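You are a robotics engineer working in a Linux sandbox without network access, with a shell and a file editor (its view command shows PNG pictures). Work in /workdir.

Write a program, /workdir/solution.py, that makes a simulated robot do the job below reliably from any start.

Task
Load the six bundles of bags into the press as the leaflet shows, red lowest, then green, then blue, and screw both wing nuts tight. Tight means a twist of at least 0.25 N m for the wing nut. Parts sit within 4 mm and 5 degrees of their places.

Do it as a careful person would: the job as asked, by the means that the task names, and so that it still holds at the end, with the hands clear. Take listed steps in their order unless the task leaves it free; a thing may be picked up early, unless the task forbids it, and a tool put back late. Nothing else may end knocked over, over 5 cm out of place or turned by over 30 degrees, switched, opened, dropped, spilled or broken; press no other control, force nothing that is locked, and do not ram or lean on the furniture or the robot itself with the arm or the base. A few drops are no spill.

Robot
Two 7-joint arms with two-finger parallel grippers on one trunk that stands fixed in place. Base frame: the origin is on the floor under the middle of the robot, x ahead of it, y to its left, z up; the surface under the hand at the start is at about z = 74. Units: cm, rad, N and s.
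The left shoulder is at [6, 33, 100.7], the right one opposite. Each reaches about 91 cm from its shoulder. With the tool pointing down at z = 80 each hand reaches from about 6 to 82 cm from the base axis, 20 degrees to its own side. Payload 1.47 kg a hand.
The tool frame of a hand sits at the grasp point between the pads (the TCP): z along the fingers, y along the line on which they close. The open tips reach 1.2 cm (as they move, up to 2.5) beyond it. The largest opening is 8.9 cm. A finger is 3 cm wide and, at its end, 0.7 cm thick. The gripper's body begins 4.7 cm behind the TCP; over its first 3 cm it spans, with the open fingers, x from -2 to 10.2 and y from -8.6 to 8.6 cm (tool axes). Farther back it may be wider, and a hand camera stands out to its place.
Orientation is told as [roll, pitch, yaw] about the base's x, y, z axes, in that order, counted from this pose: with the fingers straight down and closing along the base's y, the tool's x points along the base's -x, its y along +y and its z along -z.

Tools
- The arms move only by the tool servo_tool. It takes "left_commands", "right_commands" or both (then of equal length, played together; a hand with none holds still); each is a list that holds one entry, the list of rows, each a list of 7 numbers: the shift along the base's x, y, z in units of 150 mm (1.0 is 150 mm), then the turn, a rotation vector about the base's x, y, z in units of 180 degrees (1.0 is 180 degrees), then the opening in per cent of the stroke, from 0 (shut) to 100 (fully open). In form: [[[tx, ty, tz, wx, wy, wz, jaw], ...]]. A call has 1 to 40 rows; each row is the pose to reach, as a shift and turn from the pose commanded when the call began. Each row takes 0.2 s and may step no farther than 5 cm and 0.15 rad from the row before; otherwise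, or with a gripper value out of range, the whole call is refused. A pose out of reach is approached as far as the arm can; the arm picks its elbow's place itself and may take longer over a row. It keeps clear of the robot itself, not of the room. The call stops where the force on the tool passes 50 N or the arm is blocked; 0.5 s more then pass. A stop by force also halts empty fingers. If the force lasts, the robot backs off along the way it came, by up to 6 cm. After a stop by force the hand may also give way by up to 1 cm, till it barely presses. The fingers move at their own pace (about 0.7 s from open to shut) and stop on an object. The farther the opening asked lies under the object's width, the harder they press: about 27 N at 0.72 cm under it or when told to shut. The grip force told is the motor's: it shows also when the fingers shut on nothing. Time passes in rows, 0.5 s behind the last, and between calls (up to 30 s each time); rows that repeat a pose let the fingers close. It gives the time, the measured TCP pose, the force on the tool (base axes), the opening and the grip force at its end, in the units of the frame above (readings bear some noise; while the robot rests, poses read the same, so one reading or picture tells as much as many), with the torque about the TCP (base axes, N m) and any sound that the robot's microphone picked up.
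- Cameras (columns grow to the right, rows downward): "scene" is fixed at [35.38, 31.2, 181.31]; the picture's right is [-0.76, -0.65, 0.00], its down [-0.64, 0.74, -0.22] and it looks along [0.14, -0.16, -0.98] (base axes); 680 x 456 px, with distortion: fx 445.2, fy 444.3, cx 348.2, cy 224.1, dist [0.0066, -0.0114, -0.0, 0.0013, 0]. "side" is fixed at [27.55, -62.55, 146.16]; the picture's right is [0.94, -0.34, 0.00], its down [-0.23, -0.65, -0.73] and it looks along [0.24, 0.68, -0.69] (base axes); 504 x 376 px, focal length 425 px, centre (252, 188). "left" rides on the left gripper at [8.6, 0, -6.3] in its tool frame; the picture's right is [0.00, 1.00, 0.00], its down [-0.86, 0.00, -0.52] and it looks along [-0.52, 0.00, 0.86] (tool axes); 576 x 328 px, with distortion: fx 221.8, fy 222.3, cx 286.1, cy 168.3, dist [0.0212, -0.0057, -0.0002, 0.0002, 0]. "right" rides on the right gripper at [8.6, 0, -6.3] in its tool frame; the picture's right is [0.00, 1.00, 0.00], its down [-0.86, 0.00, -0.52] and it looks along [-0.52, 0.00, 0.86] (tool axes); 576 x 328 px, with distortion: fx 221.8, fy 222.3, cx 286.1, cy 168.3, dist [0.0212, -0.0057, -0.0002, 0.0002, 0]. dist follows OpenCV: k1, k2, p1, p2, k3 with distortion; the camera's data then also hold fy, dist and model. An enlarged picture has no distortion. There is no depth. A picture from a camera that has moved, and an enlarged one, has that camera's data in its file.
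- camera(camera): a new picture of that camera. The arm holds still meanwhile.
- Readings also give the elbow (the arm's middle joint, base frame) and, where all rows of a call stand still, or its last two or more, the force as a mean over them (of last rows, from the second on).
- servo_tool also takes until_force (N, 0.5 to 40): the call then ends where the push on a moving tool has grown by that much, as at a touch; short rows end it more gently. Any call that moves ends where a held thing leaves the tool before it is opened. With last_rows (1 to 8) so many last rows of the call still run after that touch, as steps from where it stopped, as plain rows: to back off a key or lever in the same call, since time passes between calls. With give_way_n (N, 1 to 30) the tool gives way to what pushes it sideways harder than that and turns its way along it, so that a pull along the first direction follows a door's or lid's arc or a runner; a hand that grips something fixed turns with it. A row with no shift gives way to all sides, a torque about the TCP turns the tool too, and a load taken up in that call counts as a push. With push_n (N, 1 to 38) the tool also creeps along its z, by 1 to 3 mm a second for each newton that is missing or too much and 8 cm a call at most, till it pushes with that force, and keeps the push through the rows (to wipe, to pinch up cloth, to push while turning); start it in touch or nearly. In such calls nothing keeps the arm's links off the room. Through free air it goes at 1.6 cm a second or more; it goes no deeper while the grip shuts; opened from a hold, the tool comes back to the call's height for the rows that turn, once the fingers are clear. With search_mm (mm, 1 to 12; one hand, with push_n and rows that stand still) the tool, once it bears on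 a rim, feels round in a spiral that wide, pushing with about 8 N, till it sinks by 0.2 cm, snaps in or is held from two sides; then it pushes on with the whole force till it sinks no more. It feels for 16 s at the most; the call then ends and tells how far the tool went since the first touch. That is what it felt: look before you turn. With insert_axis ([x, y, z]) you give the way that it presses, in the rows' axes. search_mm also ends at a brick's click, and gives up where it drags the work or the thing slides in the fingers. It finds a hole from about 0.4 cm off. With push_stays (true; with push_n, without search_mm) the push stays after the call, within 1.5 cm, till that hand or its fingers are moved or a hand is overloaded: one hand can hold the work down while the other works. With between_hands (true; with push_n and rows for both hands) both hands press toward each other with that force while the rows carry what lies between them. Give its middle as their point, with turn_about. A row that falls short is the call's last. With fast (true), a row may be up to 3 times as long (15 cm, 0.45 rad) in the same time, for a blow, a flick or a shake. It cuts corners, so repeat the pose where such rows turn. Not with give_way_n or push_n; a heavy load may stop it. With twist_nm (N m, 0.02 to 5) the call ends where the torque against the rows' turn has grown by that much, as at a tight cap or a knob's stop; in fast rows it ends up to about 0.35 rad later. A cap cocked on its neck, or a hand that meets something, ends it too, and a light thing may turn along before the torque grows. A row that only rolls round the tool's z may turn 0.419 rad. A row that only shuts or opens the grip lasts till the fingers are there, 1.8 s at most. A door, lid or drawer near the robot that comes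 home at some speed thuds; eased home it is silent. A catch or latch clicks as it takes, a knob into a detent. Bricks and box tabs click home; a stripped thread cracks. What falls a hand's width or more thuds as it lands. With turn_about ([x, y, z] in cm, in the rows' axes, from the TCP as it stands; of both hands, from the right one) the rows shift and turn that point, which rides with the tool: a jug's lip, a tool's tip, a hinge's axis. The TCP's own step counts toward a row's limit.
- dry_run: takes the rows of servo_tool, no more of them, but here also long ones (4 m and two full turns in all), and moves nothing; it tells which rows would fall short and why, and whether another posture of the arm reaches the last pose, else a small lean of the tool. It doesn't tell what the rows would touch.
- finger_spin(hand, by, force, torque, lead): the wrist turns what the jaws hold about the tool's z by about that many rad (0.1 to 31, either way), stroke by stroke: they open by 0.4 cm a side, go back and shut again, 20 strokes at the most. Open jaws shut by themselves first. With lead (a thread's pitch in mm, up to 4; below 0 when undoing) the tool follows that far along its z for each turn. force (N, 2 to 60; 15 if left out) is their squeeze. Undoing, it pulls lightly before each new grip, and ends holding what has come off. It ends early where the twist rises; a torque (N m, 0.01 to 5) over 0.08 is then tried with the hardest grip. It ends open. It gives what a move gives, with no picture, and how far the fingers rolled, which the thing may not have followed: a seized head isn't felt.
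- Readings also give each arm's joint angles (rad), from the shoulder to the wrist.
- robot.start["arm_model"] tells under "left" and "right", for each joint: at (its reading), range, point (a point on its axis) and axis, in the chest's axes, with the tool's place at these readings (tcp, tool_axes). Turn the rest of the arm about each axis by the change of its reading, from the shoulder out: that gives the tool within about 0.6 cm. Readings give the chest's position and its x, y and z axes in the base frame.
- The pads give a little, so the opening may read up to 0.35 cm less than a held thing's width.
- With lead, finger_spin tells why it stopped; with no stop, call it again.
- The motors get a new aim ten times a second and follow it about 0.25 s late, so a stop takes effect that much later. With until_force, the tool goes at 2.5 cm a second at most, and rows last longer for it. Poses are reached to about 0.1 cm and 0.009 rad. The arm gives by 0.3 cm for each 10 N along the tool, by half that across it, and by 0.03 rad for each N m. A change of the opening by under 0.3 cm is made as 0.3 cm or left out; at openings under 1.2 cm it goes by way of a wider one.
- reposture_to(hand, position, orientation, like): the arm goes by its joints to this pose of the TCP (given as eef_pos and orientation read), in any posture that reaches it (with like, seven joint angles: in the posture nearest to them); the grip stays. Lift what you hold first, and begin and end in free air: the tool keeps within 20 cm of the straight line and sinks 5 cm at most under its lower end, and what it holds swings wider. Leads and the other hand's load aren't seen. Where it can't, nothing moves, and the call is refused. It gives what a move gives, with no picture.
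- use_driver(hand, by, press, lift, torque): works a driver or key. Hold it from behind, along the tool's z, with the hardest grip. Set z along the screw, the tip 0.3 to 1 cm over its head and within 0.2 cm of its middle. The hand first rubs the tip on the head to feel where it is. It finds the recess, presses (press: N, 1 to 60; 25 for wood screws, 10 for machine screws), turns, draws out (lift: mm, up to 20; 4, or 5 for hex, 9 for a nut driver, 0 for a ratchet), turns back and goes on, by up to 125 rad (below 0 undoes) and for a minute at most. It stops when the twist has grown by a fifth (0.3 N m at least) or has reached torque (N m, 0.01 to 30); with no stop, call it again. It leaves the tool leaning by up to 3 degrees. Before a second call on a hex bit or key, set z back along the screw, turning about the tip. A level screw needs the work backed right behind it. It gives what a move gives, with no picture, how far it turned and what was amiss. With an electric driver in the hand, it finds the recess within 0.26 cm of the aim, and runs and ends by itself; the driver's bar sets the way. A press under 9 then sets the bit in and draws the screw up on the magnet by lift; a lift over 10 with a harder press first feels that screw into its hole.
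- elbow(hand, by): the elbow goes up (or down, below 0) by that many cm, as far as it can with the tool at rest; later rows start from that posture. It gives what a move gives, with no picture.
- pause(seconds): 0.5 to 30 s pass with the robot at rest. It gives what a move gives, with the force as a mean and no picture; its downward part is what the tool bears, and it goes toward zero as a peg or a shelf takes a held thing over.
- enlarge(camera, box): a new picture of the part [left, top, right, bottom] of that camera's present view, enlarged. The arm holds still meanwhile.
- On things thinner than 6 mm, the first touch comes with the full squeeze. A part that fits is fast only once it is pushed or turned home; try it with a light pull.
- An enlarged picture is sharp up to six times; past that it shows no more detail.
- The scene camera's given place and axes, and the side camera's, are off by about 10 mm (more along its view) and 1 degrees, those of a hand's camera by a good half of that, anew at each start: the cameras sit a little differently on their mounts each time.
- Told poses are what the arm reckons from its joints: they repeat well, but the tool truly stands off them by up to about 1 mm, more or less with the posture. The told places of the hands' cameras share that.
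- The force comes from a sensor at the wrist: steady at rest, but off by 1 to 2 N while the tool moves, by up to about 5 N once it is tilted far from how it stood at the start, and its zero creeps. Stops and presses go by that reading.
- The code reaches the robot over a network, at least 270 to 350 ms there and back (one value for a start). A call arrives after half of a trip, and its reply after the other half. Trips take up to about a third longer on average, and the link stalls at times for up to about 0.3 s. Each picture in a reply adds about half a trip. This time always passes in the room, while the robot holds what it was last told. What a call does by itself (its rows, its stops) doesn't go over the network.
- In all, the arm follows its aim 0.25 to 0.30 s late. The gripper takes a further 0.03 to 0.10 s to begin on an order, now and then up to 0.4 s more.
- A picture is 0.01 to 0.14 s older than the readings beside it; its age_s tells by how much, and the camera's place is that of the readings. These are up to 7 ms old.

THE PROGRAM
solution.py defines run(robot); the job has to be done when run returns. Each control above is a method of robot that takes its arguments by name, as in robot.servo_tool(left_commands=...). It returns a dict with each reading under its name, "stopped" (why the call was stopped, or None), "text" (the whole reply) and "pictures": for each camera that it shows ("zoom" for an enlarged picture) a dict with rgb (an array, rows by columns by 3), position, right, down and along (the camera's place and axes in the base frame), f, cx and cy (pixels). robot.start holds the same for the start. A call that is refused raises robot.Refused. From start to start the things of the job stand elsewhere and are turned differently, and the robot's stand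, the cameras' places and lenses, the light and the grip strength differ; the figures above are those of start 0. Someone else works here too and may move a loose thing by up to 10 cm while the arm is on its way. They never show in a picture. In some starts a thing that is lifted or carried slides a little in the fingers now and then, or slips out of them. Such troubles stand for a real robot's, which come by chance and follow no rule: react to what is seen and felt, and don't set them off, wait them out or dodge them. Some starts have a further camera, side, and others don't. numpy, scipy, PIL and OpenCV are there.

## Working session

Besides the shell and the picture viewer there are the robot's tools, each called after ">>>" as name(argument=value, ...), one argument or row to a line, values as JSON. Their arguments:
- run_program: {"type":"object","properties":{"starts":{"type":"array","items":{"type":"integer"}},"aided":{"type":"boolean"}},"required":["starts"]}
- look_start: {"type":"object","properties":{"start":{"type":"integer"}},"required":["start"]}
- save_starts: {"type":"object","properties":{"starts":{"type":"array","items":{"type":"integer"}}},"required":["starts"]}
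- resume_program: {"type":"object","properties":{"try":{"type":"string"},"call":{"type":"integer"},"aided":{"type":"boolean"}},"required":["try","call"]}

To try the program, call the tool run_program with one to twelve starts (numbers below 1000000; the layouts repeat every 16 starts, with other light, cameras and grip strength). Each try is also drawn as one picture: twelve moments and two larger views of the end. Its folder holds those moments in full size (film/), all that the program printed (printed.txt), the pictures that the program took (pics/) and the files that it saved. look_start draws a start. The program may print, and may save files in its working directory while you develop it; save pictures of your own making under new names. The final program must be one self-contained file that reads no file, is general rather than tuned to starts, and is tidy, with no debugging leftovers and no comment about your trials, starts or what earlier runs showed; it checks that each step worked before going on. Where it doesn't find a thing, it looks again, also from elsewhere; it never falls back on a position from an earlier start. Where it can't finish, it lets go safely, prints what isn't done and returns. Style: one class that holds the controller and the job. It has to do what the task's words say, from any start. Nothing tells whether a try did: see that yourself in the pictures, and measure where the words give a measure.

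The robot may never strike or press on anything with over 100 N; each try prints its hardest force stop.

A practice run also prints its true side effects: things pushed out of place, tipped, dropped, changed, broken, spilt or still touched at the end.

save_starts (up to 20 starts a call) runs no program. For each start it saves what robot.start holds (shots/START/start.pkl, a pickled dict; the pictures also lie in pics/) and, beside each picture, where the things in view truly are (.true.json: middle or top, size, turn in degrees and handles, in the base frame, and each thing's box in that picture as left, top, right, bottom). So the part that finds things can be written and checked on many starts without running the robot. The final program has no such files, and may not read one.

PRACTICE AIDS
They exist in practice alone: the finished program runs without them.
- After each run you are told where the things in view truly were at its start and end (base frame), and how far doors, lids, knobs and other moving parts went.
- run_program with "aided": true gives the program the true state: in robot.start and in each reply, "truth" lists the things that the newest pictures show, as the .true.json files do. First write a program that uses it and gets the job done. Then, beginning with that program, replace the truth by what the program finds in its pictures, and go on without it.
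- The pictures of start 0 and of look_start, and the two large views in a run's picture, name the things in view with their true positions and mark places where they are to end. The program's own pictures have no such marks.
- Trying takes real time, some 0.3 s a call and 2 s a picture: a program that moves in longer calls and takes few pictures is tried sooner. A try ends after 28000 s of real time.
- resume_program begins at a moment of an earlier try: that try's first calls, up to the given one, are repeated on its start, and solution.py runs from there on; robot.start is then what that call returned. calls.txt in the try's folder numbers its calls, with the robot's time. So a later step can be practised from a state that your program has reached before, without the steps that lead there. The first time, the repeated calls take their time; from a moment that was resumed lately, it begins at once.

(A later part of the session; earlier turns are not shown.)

```bash
cd /workdir; cat src/c_arm.py src/d_see.py
```

```text
# ---------------------------------------------------------------- arm kinematics, many postures at once

HAND_DOWN = np.diag([-1.0, 1.0, -1.0])
STRAIGHT_ELBOW = 0.4
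BALLS = np.array([      # they cover the arm: link, place from the shoulder (ahead, outward, up) and radius
    (2, 0, 0, 19, 5), (2, 5.3, 7, 29.3, 6), (2, 5.3, -1, 29.3, 6), (3, -2.5, 7, 36.5, 5.5), (3, -2.5, 0, 37, 5.5),
    (3, -2.5, 0, 46, 5), (4, -2.5, 5, 54, 4.5), (4, -2.5, 6.5, 62.5, 4.5), (4, -2.5, 0, 63.5, 5.5),
    (5, -10.1, 0, 65, 5.5), (5, -10.1, 0, 71, 4.8)])


def reading(reply, side):
    return frame(reply[f"{side}_eef_pos"], Rotation.from_euler("xyz", reply[f"{side}_orientation"]).as_matrix() @ HAND_DOWN)


def roll_pitch_yaw(hand):
    """A hand's orientation as the robot tells it; this holds at a pitch of a right angle too."""
    axes = hand[:3, :3] @ HAND_DOWN
    yaw = bearing(axes[:, 0])
    axes = turn(-UP * yaw) @ axes
    return np.array([np.arctan2(-axes[1, 2], axes[1, 1]), np.arctan2(-axes[2, 0], axes[0, 0]), yaw])


def joint_chain(start, side):
    """The arm's axes, joints, tool and covering balls in the base frame, with all joints at zero."""
    told = start["arm_model"][side]
    chest = frame(start["chest position"], Rotation.from_matrix(np.transpose(start["chest axes"])).as_matrix())
    axes = np.array(told["axis"], float) @ chest[:3, :3].T
    tool = frame(told["tcp"], Rotation.from_matrix(np.transpose(told["tool_axes"])).as_matrix())
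    chain = Record(axes=axes / np.linalg.norm(axes, axis=1)[:, None], points=apply(chest, told["point"]),
                   tool=chest @ tool, limits=np.array(told["range"], float).T)
    chain.tool, chain.axes, chain.points, _ = (values[0] for values in forward(chain, -np.array([told["at"]])))
    chain.balls = chain.points[0] + BALLS[:, 1:4] * (1, np.sign(chain.points[0, 1]), 1)
    return chain


def forward(chain, angles):
    """The tool poses, each joint's axis and a point on it, and how each link has moved."""
    cross = np.cross(np.eye(3), chain.axes[:, None])
    angles = angles[..., None, None]
    turns = np.eye(3) + np.sin(angles) * cross + (1 - np.cos(angles)) * (cross @ cross)
    links = np.tile(np.eye(4), (len(angles), 7, 1, 1))
    links[..., :3, :3], links[..., :3, 3] = turns, chain.points - (turns @ chain.points[..., None])[..., 0]
    for joint in range(1, 7):
        links[:, joint] = links[:, joint - 1] @ links[:, joint]
    axes, points = ((links[..., :3, :3] @ vectors[..., None])[..., 0] for vectors in (chain.axes, chain.points))
    return links[:, 6] @ chain.tool, axes, points + links[..., :3, 3], links


def arm_balls(chain, angles):
    links = forward(chain, angles)[3][:, BALLS[:, 0].astype(int)]
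    return (links[..., :3, :3] @ chain.balls[..., None])[..., 0] + links[..., :3, 3]


def pursue(chain, angles, goals, steps, swing=None):
    """Move toward the goals by least joint motion, as the servo does. Gives the angles and who has arrived.

    With `swing`, the upper arm's roll also seeks that angle and the forearm's its middle.
    """
    for step in range(steps + 1):
        poses, axes, points, _ = forward(chain, angles)
        miss = np.c_[(goals - poses)[:, :3, 3] / 100, turn_of(goals[:, :3, :3] @ poses[:, :3, :3].transpose(0, 2, 1))]
        if step == steps:
            return angles, np.abs(miss).max(1) < 0.002
        slopes = np.concatenate([np.cross(axes, poses[:, None, :3, 3] - points) / 100, axes], 2)
        pull = np.zeros((len(angles), 7, 1))
        if swing is not None and step < steps - 3:
            pull[:, 2, 0], pull[:, 4, 0] = 0.6 * (swing - angles[:, 2]), -0.12 * angles[:, 4]
        rows = slopes.transpose(0, 2, 1)
        change = pull + slopes @ np.linalg.solve(rows @ slopes + 1e-4 * np.eye(6), miss[..., None] - rows @ pull)
        angles = angles + change[..., 0] / np.maximum(1, np.abs(change).max(1) / 0.4)
        angles[:, 3] = np.maximum(angles[:, 3], STRAIGHT_ELBOW + 0.15)


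def postures(chain, goals, swing=0.0):
    """An elbow-up posture for each goal, and whether it reaches that."""
    out = goals[:, :3, 3] - 25 * goals[:, :3, 2] - chain.points[0]
    angles = np.tile([0, 0.1, 0, 1.6, 0, 1.1, 0], (len(goals), 1))
    straight_ahead = forward(chain, angles[:1])[0][0, :3, 3] - chain.points[0]
    angles[:, 0] = wrap(bearing(out.T) - bearing(straight_ahead)) * np.sign(chain.axes[0, 2])
    poses = forward(chain, angles)[0]
    rest = Rotation.from_matrix(poses[:, :3, :3].transpose(0, 2, 1) @ goals[:, :3, :3]).as_quat()
    angles[:, 6] = wrap(2 * np.arctan2(rest[:, 2], rest[:, 3])) * roll_sense(chain)
    angles, arrived = pursue(chain, angles, goals, 24, swing)
    angles[:, 6] = wrap(angles[:, 6])
    return angles, arrived


def roll_sense(chain):
    """Whether the last joint turns the tool about its z (1) or the other way (-1)."""
    return np.sign(chain.axes[6] @ chain.tool[:3, 2])


def strain(chain, angles):
    """A cost for postures near a joint's end, a stretched elbow or a straight wrist; infinite if too near."""
    room = np.minimum(angles - chain.limits[0], chain.limits[1] - angles).min(-1)
    bend = angles[..., 3] - STRAIGHT_ELBOW
    cost = (4 * np.maximum(0, 0.45 - room) + 4 * np.maximum(0, 0.7 - bend)
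            + 4 * np.maximum(0, 0.35 - np.abs(angles[..., 5])) + 0.5 * angles[..., 2] ** 2 + 0.2 * angles[..., 4] ** 2)
    return np.where((room > 0.12) & (bend > 0.28), cost, np.inf)


# ---------------------------------------------------------------- finding things by colour

CELL = 0.25
TABLE_RGB = np.array([125, 78, 58])
COLOURS = {             # ranges of hue (degrees), saturation and value, once the table has its usual colour
    "table": ((7, 24.5), (0.24, 0.76), (35, 195)),
    "wood": ((24.5, 50), (0.25, 0.68), (85, 255)),
    "yellow": ((28, 62), (0.55, 1), (90, 255)),
    "brass": ((22, 62), (0.6, 1), (50, 255)),
    "glint": ((26, 75), (0.12, 1), (150, 255)),
    "red": ((-20, 9), (0.48, 1), (70, 255)),
    "green": ((95, 152), (0.3, 1), (50, 255)),
    "teal": ((150, 195), (0.22, 1), (60, 255)),
    "blue": ((205, 245), (0.42, 1), (60, 255)),
    "slate": ((175, 265), (0.05, 0.42), (45, 200)),
    "black": ((0, 360), (0, 0.3), (0, 88)),
    "white": ((0, 360), (0, 0.24), (95, 255)),
}


def colour_gain(rgb):
    """The factors for red, green and blue that give the table in this picture its usual colour."""
    pixels, gain = rgb.reshape(-1, 3).astype(float), np.ones(3)
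    for _ in range(5):
        red, green, blue = (pixels * gain).T
        table = (red > 1.3 * green) & (red < 2.3 * green) & (green > 0.95 * blue) & (green < 1.7 * blue) & (red > 35)
        if table.any():
            gain = TABLE_RGB / np.median(pixels[table], 0)
    return gain


def camera_pose(picture):
    axes = np.c_[picture["right"], picture["down"], picture["along"]]
    return frame(picture["position"], Rotation.from_matrix(axes).as_matrix())


def make_view(picture, pose, gain, blockers=()):
    """A picture without distortion, with its camera's pose and the (shape, pose) things that block its sight."""
    rgb, focal = picture["rgb"], np.array([picture["f"], picture.get("fy", picture["f"])])
    centre = np.array([picture["cx"], picture["cy"]]) - 0.5
    if picture.get("dist") is not None:
        lens = np.array([[focal[0], 0, centre[0]], [0, focal[1], centre[1]], [0, 0, 1]])
        maps = cv2.initUndistortRectifyMap(lens, np.array(picture["dist"], float), None, lens, rgb.shape[1::-1], cv2.CV_32FC1)
        rgb = cv2.remap(rgb, *maps, cv2.INTER_CUBIC, borderMode=cv2.BORDER_REPLICATE)
    smooth = cv2.GaussianBlur(rgb, (0, 0), 0.6)
    balanced = np.where(smooth.min(2, keepdims=True) > 205, 255, np.minimum(smooth * gain, 255))
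    hue, saturation, value = cv2.split(cv2.cvtColor(balanced.astype(np.float32), cv2.COLOR_RGB2HSV))
    masks = {name: ((hue - hues[0]) % 360 <= hues[1] - hues[0]) & (saturation >= saturations[0])
             & (saturation <= saturations[1]) & (value >= values[0]) & (value <= values[1])
             for name, (hues, saturations, values) in COLOURS.items()}
    masks["brass"] |= masks["glint"] | (smooth.max(2) > 245)
    view = Record(rgb=rgb, focal=focal, centre=centre, pose=pose, masks=masks, blockers=list(blockers))
    masks["open"] = ~covered(view, blockers, 0.3)
    masks["bare"] = ndimage.binary_opening(masks["table"], np.ones((5, 5))) & masks["open"]
    return view


def covered(view, things, margin):
    """The pixels within `margin` of any of the (shape, pose) things."""
    mask = np.zeros(view.rgb.shape[:2], np.uint8)
    for shape, pose in things:
        for corners in shape.hulls:
            corners = apply(pose, corners)
            depth = apply(inverse(view.pose), corners)[:, 2]
            if (depth > 1).sum() > 2:
                hull = cv2.convexHull(project(view, corners[depth > 1]).round().astype(np.int32))
                cv2.fillConvexPoly(mask, hull, 1)
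                cv2.polylines(mask, [hull], True, 1, int(np.clip(2 * margin * view.focal[0] / depth.max(), 1, 60)))
    return mask > 0


def sampled(mask, pixels):
    return cv2.remap(mask.astype(np.float32), pixels.astype(np.float32), None, cv2.INTER_LINEAR)


def level_grid(low, high, z, cell):
    x, y = np.meshgrid(np.arange(low[0], high[0], cell), np.arange(low[1], high[1], cell), indexing="ij")
    return np.dstack([x, y, np.full(x.shape, z)])


def beside(shape, pose, points, margin):
    """Which points lie within the margin of a level shape's box, as seen from above."""
    return near_box(shape, apply(inverse(pose), np.where(UP, apply(pose, shape.middle), points)), margin)


def from_above(views, names, grid):
    """How much each cell has each colour, mostly by the view that looks straightest down on it."""
    sums, total = dict.fromkeys(names, 0), 1e-9
    for view in views:
        ray, pixels = view.pose[:3, 3] - grid, project(view, grid)
        weight = sampled(view.masks["open"], pixels) * (ray[..., 2] ** 2 / (ray ** 2).sum(2)) ** 5
        total = total + weight
        for name in sums:
            sums[name] = sums[name] + weight * sampled(view.masks[name], pixels)
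    return {name: (sums[name] / total).astype(np.float32) for name in names}


@lru_cache(None)
def stencils(name, lying, yaw):
    """Weights over the cells in and around a part: where its colour is, its rim, and a bundle's white flanks."""
    shape, rest = KINDS[name].shape, ON_ITS_SIDE[name] if lying else UPRIGHT
    size = np.ceil(min(shape.radius + 1.5, 14) / CELL) * CELL
    grid = level_grid((-size, -size), (size + CELL / 2,) * 2, 0, CELL)
    local = apply(flat(0, 0, 0, -yaw), grid.reshape(-1, 3))
    heights = (0.95,) if lying else (0.2, 0.6, 1.5)
    depth = np.min([distances(shape, apply(inverse(rest), local + UP * z)) for z in heights], 0)
    inside = (depth < 0).reshape(grid.shape[:2])
    away = ndimage.distance_transform_edt(~inside) * CELL
    band = (np.abs(local[:, 0]) < 1.25).reshape(inside.shape)
    bore = (np.hypot(local[:, 0], local[:, 1]) < 0.6).reshape(inside.shape)
    regions = [inside & band, (away > 0.3) & (away < 1.3), inside & ~band] if "bundle" in name else \
        [inside & ~(bore & (not lying)), (away > 0.3) & (away < 1.3)]
    return [region.astype(np.float32) / region.sum() for region in regions]


def spot(views, name, floor, low, high, lying=False, things=(), on_top=False):
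    """Where, between two corners and beside (or on top of) the known things, such a part may rest: (score, pose), best first."""
    part, rest = KINDS[name], ON_ITS_SIDE[name] if lying else UPRIGHT
    margin = min(part.shape.radius, 12.5) + 1.5
    grid = level_grid(np.subtract(low[:2], margin), np.add(high[:2], margin), floor + part.level, CELL)
    maps = from_above(views, (part.colour, "white", "table"), grid)
    allowed = ((grid[..., :2] >= low[:2]) & (grid[..., :2] <= high[:2])).all(2)
    for shape, pose in things:
        there = beside(shape, pose, grid, 0.2)
        maps["table"][there] = 1
        if shape is part.shape or not (on_top or name == "washer" and shape is KINDS["strip"].shape):
            maps[part.colour][there] *= 0.3
    turns = 1 if is_round(name, lying) else 36
    yaws = np.arange(turns) / turns * (2 * np.pi if name == "nut" and lying else np.pi)
    scores = []
    for yaw in yaws:
        inside, rim, *flanks = stencils(name, lying, yaw)
        score = cv2.filter2D(maps[part.colour], -1, inside) * (1 - cv2.filter2D(maps[part.colour], -1, rim))
        if flanks:
            score *= np.minimum(1, 0.3 + cv2.filter2D(maps["white"], -1, flanks[0]))
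        elif part.shape.radius < 4:
            score *= np.minimum(1, 0.3 + cv2.filter2D(maps["table"], -1, rim)) ** 2
        scores.append(score)
    best, which, found = np.max(scores, 0) * allowed, np.argmax(scores, 0), []
    while best.max() > 0.25 and len(found) < 6:
        cell = np.unravel_index(best.argmax(), best.shape)
        place = flat(*grid[cell][:2], floor, yaws[which[cell]])
        found.append((float(best[cell]), place @ rest))
        best[beside(part.shape, place @ rest, grid, 0.4 * part.shape.size[:2].min())] = 0
    return found


def ray_points(view, z):
    """Where each pixel's ray comes down to this height."""
    pixels = np.moveaxis(np.indices(view.rgb.shape[:2])[::-1], 0, 2)
    rays = np.dstack([(pixels - view.centre) / view.focal, np.ones(pixels.shape[:2])]) @ view.pose[:3, :3].T
    return view.pose[:3, 3] + rays * (z - view.pose[2, 3]) / np.minimum(rays[..., 2:], -0.01)


def agreement(silhouettes, points):
    """How well the (view, votes) silhouettes agree that the points lie in their part."""
    votes = np.array([sampled(votes, project(view, points)) for view, votes in silhouettes])
    return votes.sum(0) / (np.abs(votes).sum(0) + 1.5)


def swollen(shape, by):
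    """Points along the shape's edges, about its middle and moved outward."""
    points = shape.points - shape.middle
    return points + by * np.sign(points)


def fill_silhouettes(silhouettes, shape, near, random):
    """The pose near a point, touching the table at any tilt short of upside down, that fills the silhouettes best."""
    some, corners = random.permutation(len(shape.points))[:60], np.concatenate(shape.hulls) - shape.middle
    points = np.r_[swollen(shape, -0.15)[some], swollen(shape, 0.6)[some]]
    levers = np.linalg.norm(shape.size * (1 - np.eye(3)), axis=1) / 2
    turns = Rotation.from_quat(random.normal(size=(3000, 4)))
    middles = near + random.normal(0, 0.25 * shape.radius, (3000, 3))
    for stray in np.geomspace(0.25 * shape.radius, 0.05, 22):
        axes = turns.as_matrix()
        middles[:, 2] = TABLE - (axes[:, 2] @ corners.T).min(1)
        inside, outside = np.split(agreement(silhouettes, middles[:, None] + points @ axes.transpose(0, 2, 1)), 2, 1)
        parents = np.tile(np.argsort((0.5 * outside - inside).mean(1) + (axes[:, 2, 2] < -0.3))[:40], 20)
        strays = stray * (np.arange(800) >= 40)[:, None]
        turns = turns[parents] * Rotation.from_rotvec(random.normal(size=(800, 3)) * strays / levers)
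        middles = middles[parents] + 0.6 * random.normal(size=(800, 3)) * strays
    return frame(middles[0], turns[0].as_matrix()) @ frame(-shape.middle)


# ---------------------------------------------------------------- the room

ROOM_LOW, ROOM_HIGH = np.array([10, -90]), np.array([116, 90])


def table_edges(views, z):
    """The table's far, left, right and near edge, as rows of outward normal and offset."""
    grid = level_grid(ROOM_LOW, ROOM_HIGH, z, CELL)
    seen = np.max([sampled(view.masks["bare"], project(view, grid)) for view in views], 0) > 0.5
    labels, _ = ndimage.label(ndimage.binary_opening(seen, np.ones((8, 8))))
    sizes = np.bincount(labels[labels > 0])
    table = (labels > 0) & (sizes[labels] > 0.02 * sizes.max())
    border = grid[table & ~ndimage.binary_erosion(table)]

    def edges_at(askew):
        normals = np.array([heading(askew + quarter * np.pi / 2) for quarter in (0, 1, 3, 2)])
        return np.c_[normals, (border @ normals.T).max(0)]

    return max(map(edges_at, np.arange(-20, 20, 0.2) * DEG),
               key=lambda edges: np.exp(2 * (border @ edges[:, :3].T - edges[:, 3])).sum())


def clutter_field(views, things, edges, z):
    """Each 1 cm cube's distance to whatever else stands on the table: free is what a ray to the table passes.

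    What reaches back to the far wall is taken to lean on it, as the leaflets do.
    """
    grid = level_grid(ROOM_LOW, ROOM_HIGH, z, 1.0)
    free, seen = np.zeros((*grid.shape[:2], 36), bool), False
    for view in views:
        seen = seen | (sampled(view.masks["open"], project(view, grid)) > 0.5)
        for height in range(min(36, int(view.pose[2, 3] - z - 3))):
            free[..., height] |= sampled(view.masks["bare"], project(view, grid + UP * height)) > 0.5
    heights = np.where(free.any(2), free.argmax(2), np.where(seen, 36, 18))
    heights[(grid @ edges[:, :3].T > edges[:, 3] - 2).any(2)] = 0
    for shape, pose in things:
        heights[beside(shape, pose, grid, 1.0)] = 0
    heights = ndimage.grey_closing(ndimage.grey_opening(heights, (3, 3)), (4, 4))
    leaning = np.cumprod(((heights > 0) | (grid @ edges[0, :3] > edges[0, 3] - 6))[::-1], 0)[::-1]
    heights = np.where(leaning, np.minimum(heights, 1.5 + 1.8 * np.cumsum(leaning, 0)), heights)
    solid = np.arange(70) < heights[..., None]
    return ndimage.distance_transform_edt(~solid) - 0.5 if solid.any() else np.full(solid.shape, 99.0)
```

```bash
cd /workdir; sed -n 1,270p src/e_base.py
```

```text
# ---------------------------------------------------------------- the controller and the job

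HIGH = 104.0            # the hands travel no lower than this
EASY = 5.0              # a way that costs less is neither cramped nor strained
TIGHT = 0.36            # the twist to which the wing nuts are screwed
OVER_NUT = tip(1.9) + 0.35      # from a nut's foot up to the hand that turns it
AROUND_WINGS = 5.8      # the opening that passes a nut's wings
PATIENCE = 6000.0       # seconds
SIDES = ("left", "right")
SWINGS = {"left": (0, -0.5, -1, 0.5, 1), "right": (0, -0.6, 0.6)}       # rolls of the upper arm to choose from


class Mishap(Exception):
    """A step did not go as it should have."""


class PressLoader:
    def __init__(self, robot):
        self.robot, self.state = robot, robot.start
        self.arms = [Record(side=side, chain=joint_chain(robot.start, side), opening=OPEN, load=None, hold=None,
                            grip=None, bias=None, way=None, bed=None,
                            mount=inverse(reading(robot.start, side)) @ camera_pose(robot.start["pictures"][side]),
                            gain=colour_gain(robot.start["pictures"][side]["rgb"])) for side in SIDES]
        self.parts, self.stack, self.bed, self.mirages = [], [], None, []
        self.edges, self.clutter = None, None
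        self.random, self.mishaps = np.random.default_rng(0), 0
        self.visits = 0

    # ------------------------------------------------------------ readings and plain moves

    def pose(self, arm):
        return reading(self.state, arm.side)

    def angles(self, arm):
        return np.array(self.state[f"{arm.side}_joint angles"])

    def other(self, arm):
        return self.arms[arm is self.arms[0]]

    def gap(self, arm):
        return self.state[f"{arm.side}_finger_gap"]

    def call(self, control, **arguments):
        try:
            self.state = control(**arguments)
        except self.robot.Refused as refusal:
            raise Mishap(str(refusal)) from refusal

    def play(self, arm, steps, **options):
        """Run rows of (shift, turn, opening). Tells whether a guard among the options ended them."""
        rows = [[*(np.asarray(shift) / 15), *(np.asarray(twist) / np.pi), np.clip(100 * opening / OPEN, 0, 100)]
                for shift, twist, opening in steps]
        self.call(self.robot.servo_tool, **{f"{arm.side}_commands": [np.array(rows).tolist()]}, **options)
        arm.opening = steps[-1][2]
        if self.state["stopped"] and not options:
            raise Mishap(self.state["stopped"])
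        return bool(self.state["stopped"])

    def move(self, arm, goal, pace=3.5, **options):
        start = self.pose(arm)
        shift, twist = (goal - start)[:3, 3], turn_of(goal[:3, :3] @ start[:3, :3].T)
        count = min(38, int(max(np.linalg.norm(shift) / pace, np.linalg.norm(twist) / 0.12)) + 1)
        shares = np.r_[np.arange(1, count + 1) / count, [] if options else [1, 1]]
        return self.play(arm, [(shift * share, twist * share, arm.opening) for share in shares], **options)

    def lift(self, arm, height, **options):
        return self.move(arm, shifted(self.pose(arm), UP * height), **options)

    def set_opening(self, arm, opening):
        if abs(opening - arm.opening) > 0.01:
            self.play(arm, [(np.zeros(3), np.zeros(3), opening)] * 2)

    def look(self, arm, at=None, zoom=1.0):
        """A view from the arm's camera, enlarged around a point if one is given."""
        hand = self.pose(arm)
        blockers = [(gripper(round(self.gap(arm), 1)).in_view, hand)]
        if at is None:
            return make_view(self.robot.camera(camera=arm.side)["pictures"][arm.side], hand @ arm.mount, arm.gain, blockers)
        whole = self.robot.start["pictures"][arm.side]
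        size = np.array(whole["rgb"].shape[1::-1])
        middle = project(Record(pose=hand @ arm.mount, focal=whole["f"], centre=size / 2), at)
        corner = np.clip(middle - size / zoom / 2, 0, size - size / zoom)
        box = np.r_[corner, corner + size / zoom].astype(int).tolist()
        return make_view(self.robot.enlarge(camera=arm.side, box=box)["pictures"]["zoom"], hand @ arm.mount, arm.gain, blockers)

    # ------------------------------------------------------------ keeping clear

    def things(self, *but):
        """The shapes and poses of the parts whose places are known, except those in a hand or named."""
        but = [*but, *(arm.load for arm in self.arms)]
        return [(KINDS[part.name].shape, part.pose) for part in self.parts if part not in but]

    def room_around(self, points):
        """How far the points are from the walls and from the clutter."""
        room = (self.edges[:3, 3] - points @ self.edges[:3, :3].T).min(-1)
        if self.clutter is None:
            return room
        cubes = np.moveaxis(points - (*ROOM_LOW, TABLE), -1, 0)
        return np.minimum(room, ndimage.map_coordinates(self.clutter, cubes, order=1, mode="nearest"))

    def clearances(self, shape, pose, things):
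        """How far a shape stays from the table, from the room, and from each of the things that are near."""
        points, middle = apply(pose, shape.points), apply(pose, shape.middle)
        found = [points[:, 2].min() - TABLE, self.room_around(points).min()]
        for other, place in things:
            back = inverse(place)
            if distances(other, apply(back, middle[None]))[0] < shape.radius + 2:
                ours, theirs = apply(back, points), apply(inverse(pose) @ place, other.points)
                found.append(min(distances(other, ours[near_box(other, ours, 2.5)]).min(initial=9),
                                 distances(shape, theirs[near_box(shape, theirs, 2.5)]).min(initial=9)))
        return np.array(found)

    def arm_clearance(self, arm, path, things):
        """How far the arm's links stay from the room and the things, at each posture of a path."""
        balls = arm_balls(arm.chain, path)
        room = np.minimum(self.room_around(balls), balls[..., 2] - TABLE)
        for shape, pose in things:
            local = apply(inverse(pose), balls)
            near = near_box(shape, local, 12)
            room[near] = np.minimum(room[near], distances(shape, local[near]))
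        return (room - BALLS[:, 4]).min(1)

    def hand_risk(self, hand, opening, things):
        """A cost for how near the hand comes to anything at this pose; infinite if too near. The tips may brush the table."""
        shapes = gripper(round(opening, 1))
        body = self.clearances(shapes.body, hand, things)
        if body.min() < 0.45:
            return np.inf
        fingers = self.clearances(shapes.fingers, hand, things)
        if fingers[0] < -0.1 or fingers[1:].min() < 0.04:
            return np.inf
        return 2 * np.maximum(0, 0.7 - fingers[1:]).sum() + np.maximum(0, 2 - body).sum()

    # ------------------------------------------------------------ planning ways

    def cheapest(self, options):
        """Of (least cost, function that works out a plan), the plan that is about the cheapest; None if none is good.

        After mishaps the choice is loosened, so that the same one isn't met again and again.
        """
        best, least = None, np.inf
        extras = self.random.random(len(options)) * min(4, max(0, self.mishaps - 1))
        for number in np.argsort(extras + [bound for bound, _ in options]):
            bound, work_out = options[number]
            if not bound + extras[number] + 0.5 < least:
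                break
            plan = work_out()
            if plan.cost + extras[number] < least:
                best, least = plan, plan.cost + extras[number]
        return best

    def follow(self, arm, angles, waypoints, counts):
        """The postures that the servo will pass on its way through the poses, for many ways at once."""
        path, arrived = [angles], np.ones(len(angles), bool)
        for start, end, count in zip(waypoints, waypoints[1:], counts):
            twist = turn_of(end[:, :3, :3] @ start[:, :3, :3].transpose(0, 2, 1))
            for share in np.arange(1, count + 1) / count:
                goals = start + share * (end - start)
                goals[:, :3, :3] = Rotation.from_rotvec(share * twist).as_matrix() @ start[:, :3, :3]
                angles, there = pursue(arm.chain, angles, goals, 3)
                path.append(angles)
                arrived &= there
        path = np.stack(path, 1)
        jerk = np.abs(np.diff(path, axis=1)).max((1, 2))
        cost = strain(arm.chain, path).max(1) + 5 * np.maximum(0, jerk - 0.2)
        return path, np.where(arrived, cost, np.inf)

    def descents(self, arm, goals, rise, asides):
        """For each goal, ways down to it from travelling height: the postures along them and their costs."""
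        inward = (arm.chain.points[0] - goals[:, :3, 3]) * (1, 1, 0)
        inward /= np.linalg.norm(inward, axis=1)[:, None]
        hovers = goals.copy()
        hovers[:, 2, 3] += rise
        lookouts = hovers.copy()
        lookouts[:, :3, 3] += asides
        variants = list(product(SWINGS[arm.side], (0, 4, 9, 14)))
        paths, costs = np.zeros((len(goals), len(variants), 13, 7)), np.full((len(goals), len(variants)), np.inf)
        which, variant = np.nonzero(postures(arm.chain, goals)[1][:, None] & np.ones(len(variants), bool))
        if len(which):
            swings, pulls = np.array(variants)[variant].T
            highs = lookouts[which]
            highs[:, :3, 3] += pulls[:, None] * inward[which]
            highs[:, 2, 3] = np.maximum(highs[:, 2, 3], HIGH)
            angles, reached = postures(arm.chain, highs, swings)
            path, cost = self.follow(arm, angles, [highs, lookouts[which], hovers[which], goals[which]], (5, 2, 5))
            paths[which, variant], costs[which, variant] = path, np.where(reached, cost + 0.04 * pulls, np.inf)
        return paths, costs

    def way_finder(self, arm, goals, rise, opening, things, load=None, asides=0):
        """The least costs that the goals may have, and a function that gives a goal's true cost and clear way."""
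        _, first, index = np.unique(goals.reshape(-1, 16).round(2) + 0.0, axis=0, return_index=True, return_inverse=True)
        goals, asides, index = goals[first], (np.zeros((len(goals), 3)) + asides)[first], index.ravel()
        paths, costs = self.descents(arm, goals, rise, asides)
        berth = self.berth(self.other(arm))

        def risk_along(hands):
            worst = 0
            for hand in hands:
                worst = max(worst, self.hand_risk(hand, opening, things)) if worst < np.inf else worst
            return worst

        @lru_cache(None)
        def clear_way(number, grip):
            best, goal = Record(cost=np.inf), goals[number]
            risk = self.hand_risk(goal, opening, things) if np.linalg.norm((goal[:3, 3] - berth)[:2]) > 25 else np.inf
            if risk < np.inf:
                risk += risk_along(shifted(goal, UP * height) for height in np.linspace(0, rise, int(rise / 2) + 1)[1:])
            for variant in np.argsort(costs[number]):
                cost, path = costs[number, variant] + risk, paths[number, variant]
                if not cost < best.cost:
                    break
                room = self.arm_clearance(arm, path, things).min()
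                cost += 0.5 * max(0, 4 - room)
                if room > 1.2 and cost < best.cost:
                    hands = forward(arm.chain, path[:6])[0]
                    cost += risk_along(hands[::-1])
                    if cost < best.cost and (load is None or all(
                            self.clearances(load, hand @ np.reshape(grip, (4, 4)), things).min() > 0.8 for hand in hands)):
                        best = Record(cost=cost, path=path, high=hands[0], goal=goal, rise=rise, aside=asides[number])
            return best

        def way(number, grip=UPRIGHT):
            return clear_way(index[number], tuple(grip.ravel().round(2)))

        return costs.min(1)[index], way

    def hand_room(self, arm, path):
        """How far the hand and its load stay from everything, the other hand too, at each posture of a path."""
        things, shapes, room = self.things(), gripper(round(self.gap(arm), 1)), []
        other = self.pose(self.other(arm))[:3, 3]
        for hand in forward(arm.chain, path)[0]:
            carried = [(KINDS[arm.load.name].shape, hand @ arm.grip)] if arm.load else []
            room.append(min(np.linalg.norm(hand[:3, 3] - other) - 20, *(self.clearances(shape, pose, things).min()
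                            for shape, pose in [(shapes.fingers, hand), (shapes.body, hand), *carried])))
        return np.array(room)

    def travel(self, arm, end):
        """Go by the joints to a posture at travelling height, by way of another if the direct way isn't clear."""
        start, things = self.angles(arm), self.things()
        middle, random = (start + end) / 2, self.random
        vias = start + random.uniform(0, 1, (400, 1)) * (end - start) + random.normal(0, 0.25, (400, 7)) * (1, 1, 1, 1, 0, 1, 0)
        vias = np.r_[[middle], vias[np.isfinite(strain(arm.chain, vias))]]
        paths = np.concatenate([np.linspace(start, vias, 12, axis=1), np.linspace(vias, end, 12, axis=1)[:, 1:]], 1)
        room = self.arm_clearance(arm, paths.reshape(-1, 7), things).reshape(paths.shape[:2])
        lack = np.maximum(0, np.minimum(2.5, np.linspace(room[0, 0], room[0, -1], 23)) - room)
        sunk = room.min(1) < min(1.2, room[0, 0] - 0.1, room[0, -1] - 0.1)
        costs = np.linalg.norm(np.diff(paths, axis=1)[..., :6], axis=2).sum(1) + lack.max(1) + 10 * sunk
        costs[0] -= 0.7
        needed = min(2, self.hand_room(arm, np.array([start, end])).min() - 0.3)
        for number in np.argsort(costs)[:40]:
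            if room[number].min() > min(1.2, room[0, 0] - 0.5) and self.hand_room(arm, paths[number]).min() > needed:
                for station in [vias[number], end] if number else [end]:
                    self.swing_to(arm, station)
                return
        raise Mishap("there is no clear way")

    def swing_to(self, arm, end):
        """Move the joints evenly, in pieces that are short enough for the hand's way to be nearly straight."""
        path = np.linspace(self.angles(arm), end, 9)
        hands = forward(arm.chain, path)[0]
        points = hands[:, :3, 3]
        if (np.linalg.norm(points - np.linspace(points[0], points[-1], 9), axis=1).max() > 14
                or points[:, 2].min() < points[[0, -1], 2].min() - 3):
            self.swing_to(arm, path[4])
        try:
            self.call(self.robot.reposture_to, hand=arm.side, position=points[-1].tolist(),
                      orientation=roll_pitch_yaw(hands[-1]).tolist(), like=end.tolist())
        except Mishap:
```

```bash
cd /workdir; sed -n 270,510p src/e_base.py
```

```text
        except Mishap:
            if not arm.load:
                raise
            any(self.move(arm, hand, until_force=8) for hand in forward(arm.chain, np.linspace(self.angles(arm), end, 7)[1:])[0])
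        if self.state["stopped"]:
            raise Mishap(self.state["stopped"])

    def travel_to_any(self, arm, goals, costs):
        """Go to the cheapest of these poses that the arm can take up in the clear. Tells whether there was one."""
        ways, things = [], self.things()
        for swing in SWINGS[arm.side]:
            angles, reached = postures(arm.chain, np.array(goals), swing)
            room = self.arm_clearance(arm, angles, things)
            cost = costs + strain(arm.chain, angles) + 0.5 * np.maximum(0, 4 - room)
            ways += [(cost[n], angles[n], goals[n]) for n in np.flatnonzero(reached & (room > 1.5) & np.isfinite(cost))]
        clear = (angles for _, angles, goal in sorted(ways, key=lambda way: way[0])
                 if self.clearances(gripper(OPEN).body, goal, things).min() > 2.5)
        for angles in islice(clear, 3):
            with suppress(Mishap):
                self.travel(arm, angles)
                return True
        return False

    def berth(self, arm, share=1.0):
        return np.array([30, arm.chain.points[0, 1] * share, 110])

    def park(self, arm):
        if np.linalg.norm((self.pose(arm)[:3, 3] - self.berth(arm))[:2]) > 12:
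            shares = np.array([1.15, 1, 0.85, 0.7])
            self.travel_to_any(arm, [frame(self.berth(arm, share), tool_axes(0)) for share in shares], -3 * shares)

    # ------------------------------------------------------------ getting to know the cell

    def face(self, arm, point, distance, variety=0.0):
        """Have the camera look from travelling height, as straight down on the point as it can. Tells whether it does."""
        out = bearing(point - arm.chain.points[0])
        goals, costs = [], []
        for side, lean in product(np.arange(-3, 4) * 30 * DEG, np.array([15, 31, 45, 58]) * DEG):
            axes = tool_axes(out + side, lean)
            sight = axes @ arm.mount[:3, 2]
            goal = frame(point + sight * distance / sight[2] - axes @ arm.mount[:3, 3], axes)
            goals.append(shifted(goal, UP * max(0, HIGH + 1 - goal[2, 3])))
            costs.append(3 * np.arccos(-sight[2]) + 0.3 * abs(side) + variety * self.random.random())
        self.park(self.other(arm))
        self.set_opening(arm, OPEN)
        return self.travel_to_any(arm, goals, np.array(costs))

    def views_of(self, arm, point, distance, variety=0.0):
        return [self.look(arm)] if self.face(arm, point, distance, variety) else []

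    def calibrate(self, arm, views):
        """Find how the camera sits on the hand from views of the bed, and put the views right."""
        shape = KINDS["bed"].shape
        marks = np.array([(x, y, 2) for x in (-10, 10) for y in (-5, 5)] + [(x, 0, ROD_TOP) for x in (-ROD, ROD)])
        hands = [view.pose @ inverse(arm.mount) for view in views]
        for doubt in (1.0, 0.4):
            seen, near = [], self.bed.pose[:3, 3]
            for view, hand in zip(views, hands):
                for _, guess in spot([view], "bed", TABLE, near - 4, near + 4)[:1]:
                    found = fit([view], shape, guess, doubt * np.array([0.5, 0.5, 1, DEG, DEG, 2.5 * DEG]), searches=(1, 0.5, 0.2))
                    if found.support > 0.7 and found.points > 600:
                        local = inverse(view.pose) @ found.pose
                        seen.append((hand @ arm.mount, local, (25 / np.linalg.norm(local[:3, 3])) ** 2))
            if len(seen) < 3:
                raise Mishap("the bed can't be measured")

            def changed(x):
                return frame(x[:3], turn(x[3:6])), self.bed.pose @ flat(x[6], x[7], 0, x[8])

            def misses(x):
                change, bed = changed(x)
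                pairs = [(camera @ change @ local, weight) for camera, local, weight in seen]
                return np.r_[np.concatenate([weight * (apply(pose, marks * np.sign(pose[:3, 0] @ bed[:3, 0]) ** np.array([1, 1, 0]))
                                                       - apply(bed, marks)).ravel() for pose, weight in pairs]), 0.03 * x[:3], 2 * x[3:6]]

            change, self.bed.pose = changed(least_squares(misses, np.zeros(9), loss="soft_l1", f_scale=0.1).x)
            arm.mount, arm.bed = arm.mount @ change, self.bed.pose
            for view, hand in zip(views, hands):
                view.pose = hand @ arm.mount

    def first_look(self, arm):
        """Find the bed and calibrate the arm's camera on it."""
        shoulder, views = arm.chain.points[0], []
        for x, share in ((50, 0.55), (68, 0.1), (68, 0.8)):
            views += self.views_of(arm, np.array([x, shoulder[1] * share, TABLE]), 47)
            beds = spot(views, "bed", TABLE, (25, -70), (100, 70))
            if self.bed is None and beds and beds[0][0] > 0.55:
                self.bed = Record(name="bed", pose=beds[0][1], seat=UPRIGHT)
                self.parts, self.stack = [self.bed], [self.bed]
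            if self.bed:
                break
        else:
            raise Mishap("the press bed is nowhere to be seen")
        out = self.bed.pose[:3, 3] - shoulder
        place = shoulder + heading(bearing(out)) * min(np.hypot(*out[:2]), 61)
        for side in np.array([-140, -50, 50, 140]) * DEG:
            if self.travel_to_any(arm, [frame((*place[:2], HIGH), tool_axes(bearing(out) + side))], np.zeros(1)):
                views.append(self.look(arm))
        self.calibrate(arm, views)
        return views

    def survey(self):
        """Calibrate both cameras, and learn where the walls, the parts and all other things are."""
        pictures = self.robot.start["pictures"].values()
        self.edges = table_edges([make_view(each, camera_pose(each), colour_gain(each["rgb"])) for each in pictures], TABLE)
        self.edges[:, 3] -= 4
        views = []
        for arm, inner in zip(self.arms, (1, 2)):
            views += self.first_look(arm)
            self.edges[inner] = table_edges(views, TABLE)[inner]
            outer = np.sign(arm.chain.points[0, 1]) * min(self.edges[inner, 3] - 11, 42)
            for x, y in ((74, 0.3 * outer), (79, outer)):
                views += self.views_of(arm, np.array([x, y, TABLE]), 40)
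        self.edges = table_edges(views, TABLE)
        for name in KINDS:
            self.take_stock(name, views)
        views += self.search(self.bed.pose[:3, 3])
        self.clutter = clutter_field(views, self.things(), self.edges, TABLE)
        return True

    def resting(self, name, pose, views, things):
        """Fit a part that rests near this pose to the better of the two nearest views; None if none shows the place.

        One that fits badly and touches something may be propped up on it.
        """
        shape = KINDS[name].shape
        points = apply(pose, shape.points[::5])
        views = [view for view in views if in_sight(view, points, [*view.blockers, *things]).mean() > 0.3]
        views.sort(key=lambda view: np.linalg.norm(view.pose[:3, 3] - points.mean(0)))
        yaw = (0.01 if is_round(name, lies(pose)) else 3 if shape.radius > 4 else 10) * DEG
        fits = [(fit([view], shape, guess, [0.35, 0.35, 0.05, 0.2 * DEG, 0.2 * DEG, yaw], blockers=things), view)
                for view, guess in product(views[:2], likely_rests(name, pose))]
        best, view = max(fits, key=lambda each: each[0].support * each[0].points ** 0.3, default=(None, None))
        if best and 0.2 < best.support < 0.8 and self.clearances(shape, best.pose, things)[1:].min() < 0.5:
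            tilt = min(12 * DEG, 0.7 / shape.radius)
            for _ in range(2):
                propped = fit([view], shape, best.pose, [0.5, 0.5, 0.5, tilt, tilt, yaw], blockers=things, searches=(1, 0.5, 0.2))
                if propped.support > best.support + 0.08 and abs(self.clearances(shape, propped.pose, things).min()) < 0.6:
                    best = propped
        return best

    def missing(self, name):
        return KINDS[name].count - sum(part.name == name for part in self.parts)

    def perches(self):
        """The tops of the known parts: their heights, each with two corners of its area."""
        corners = [apply(pose, hull) for shape, pose in self.things() for hull in shape.hulls]
        return {(round(each[:, 2].max(), 1), tuple(each.min(0).round() - 1), tuple(each.max(0).round() + 1))
                for each in corners if np.ptp(each, axis=0)[:2].max() > 8 and np.ptp(each, axis=0)[2] > 0.38}

    def borne(self, name, pose):
        """Whether a part at this pose would have a known part under its middle, and be sunk into none."""
        shape = KINDS[name].shape
        points = np.r_[apply(pose, shape.points), [(*apply(pose, shape.middle)[:2], underside(name, pose))]]
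        gaps = np.min([distances(other, apply(inverse(place), points)) for other, place in self.things()], 0)
        return np.mean(gaps < -0.3) < 0.1 and gaps[-1] < 0.1 + 0.15 * shape.radius

    def note(self, name, pose):
        self.parts.append(Record(name=name, pose=pose, seat=None, moves=0, misses=0, tight=False))

    def doubt(self, part):
        """Forget where a part is. It is taken to be there again only once it has been sought elsewhere."""
        self.parts.remove(part)
        self.mirages.append(part)

    def take_stock(self, name, views):
        """Add the missing parts of this kind that the views show: on the table or, once the work has begun, on other parts."""
        shape, things, found = KINDS[name].shape, self.things(), []
        floors = [(TABLE + z, (18, -75), (100, 70), False) for z in (0, PEG)[:1 + (name == "washer")]]
        floors += [(*perch, True) for perch in self.perches() if self.clutter is not None]
        strips = [part.pose for part in self.parts if part.name == "strip" and name == "washer"]
        for (floor, low, high, on_top), lying in product(floors, {False, name in ON_ITS_SIDE}) if self.missing(name) else ():
            for score, guess in spot(views, name, floor, low, high, lying, things, on_top):
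                pegged = [beside(KINDS["strip"].shape, strip, guess[:3, 3], 0) for strip in strips]
                if score > 0.4 and (self.borne(name, guess) if on_top else (floor <= TABLE) not in pegged):
                    seen = self.resting(name, guess, views, things)
                    if seen and score * seen.support ** 2 > 0.4:
                        found.append((score * seen.support ** 2 - 0.1 * on_top, seen.pose))
        for _, pose in sorted(found, key=lambda each: -each[0]):
            if self.missing(name) and all(np.linalg.norm(apply(pose, shape.middle) - apply(part.pose, shape.middle)) > 2.5
                                          for part in self.parts + self.mirages if part.name == name):
                self.note(name, pose)

    def silhouette(self, name, view):
        """Each pixel's vote for or against a missing part of this kind. What is known to be there has no vote."""
        own = view.masks[KINDS[name].colour] | (view.masks["white"] & ("bundle" in name))
        known = covered(view, self.things(), 0.15) | ~view.masks["open"] | (ray_points(view, TABLE) @ self.edges[3, :3] > self.edges[3, 3])
        for z in TABLE + np.arange(0, 20, 4):
            known |= self.room_around(ray_points(view, z)) < 1.5
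        votes = np.where(known, 0, np.where(ndimage.binary_closing(own, np.ones((3, 3))), 1, -1.5))
        return view, cv2.GaussianBlur(votes.astype(np.float32), (0, 0), 0.8)

    def hunt(self, name, views):
        """Add a missing part that rests askew, found by its silhouettes in several views."""
        shape, things = KINDS[name].shape, self.things()
        silhouettes = [self.silhouette(name, view) for view in views]
        cubes = np.array([level_grid((20, -70), (100, 70), TABLE + z, 0.8) for z in np.arange(0.4, 12, 0.8)])
        scores = np.array([np.maximum(0, agreement(silhouettes, grid)) for grid in cubes])
        scores = ndimage.gaussian_filter(scores, 0.7 + 0.15 * shape.radius, mode="constant")
        for _ in range(4):
            near = cubes.reshape(-1, 3)[scores.argmax()]
            scores[np.linalg.norm(cubes - near, axis=-1) < shape.radius + 2] = 0
            nearest = sorted((each for each in silhouettes if in_sight(each[0], near[None], [*each[0].blockers, *things])[0]),
                             key=lambda each: np.linalg.norm(each[0].pose[:3, 3] - near))[:6]
            if len(nearest) > 2 and self.missing(name):
                views, spread = [view for view, _ in nearest], [0.2, 0.2, 0.1] + [3 * DEG] * 3
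                best = max((fit(views, shape, fill_silhouettes(nearest, shape, near, self.random), spread, blockers=things)
                            for _ in range(4)), key=lambda each: each.support)
                inside, outside = (agreement(nearest, apply(best.pose, shape.middle + swollen(shape, by))[None]).mean() for by in (-0.25, 0.8))
                seen = self.resting(name, shifted(best.pose, UP * (TABLE - underside(name, best.pose))), views, things)
                say("hunt", name, near, np.array([best.support, seen.support if seen else 0, inside, outside]), apply(best.pose, shape.middle), best.pose[2, :3])
                if inside > 0.3 and outside < 0 and seen and seen.support > 0.8:
                    self.note(name, seen.pose)

    def gone(self, part, view):
        """Whether the view shows bare table where the part was."""
        shape = KINDS[part.name].shape
        points = apply(part.pose, shape.middle + 0.7 * (shape.points - shape.middle))
        return sampled(view.masks["bare"], project(view, points)[None]).mean() > (0.75 if part.name == "nut" else 0.4)

    def search(self, near):
        """Look for the missing parts, first around a point and then from ever farther places. Gives the views."""
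        near, views = np.r_[near[:2], TABLE], []
        places = level_grid((38, -48), (80, 45), TABLE, 20).reshape(-1, 3)
        places = places[np.argsort(np.linalg.norm(places - near, axis=1))]
        for number, point in enumerate([near, near, *places]):
            if not any(self.missing(layer.name) for layer in LAYERS):
                break
            arms = sorted(self.arms, key=lambda arm: np.linalg.norm(arm.chain.points[0] - point))
            for view in self.views_of(arms[number == 1], point, 38, variety=min(number, 2)):
                views.append(view)
                self.parts = [part for part in self.parts if part not in self.loose() or not self.gone(part, view)]
                for name in KINDS:
                    self.take_stock(name, [view])
            for name in KINDS if number % 4 == 0 and len(views) > 3 and self.clutter is not None else ():
                if self.missing(name):
                    self.hunt(name, views)
        self.mirages = [part for part in self.mirages if not self.missing(part.name)]
        return views
```

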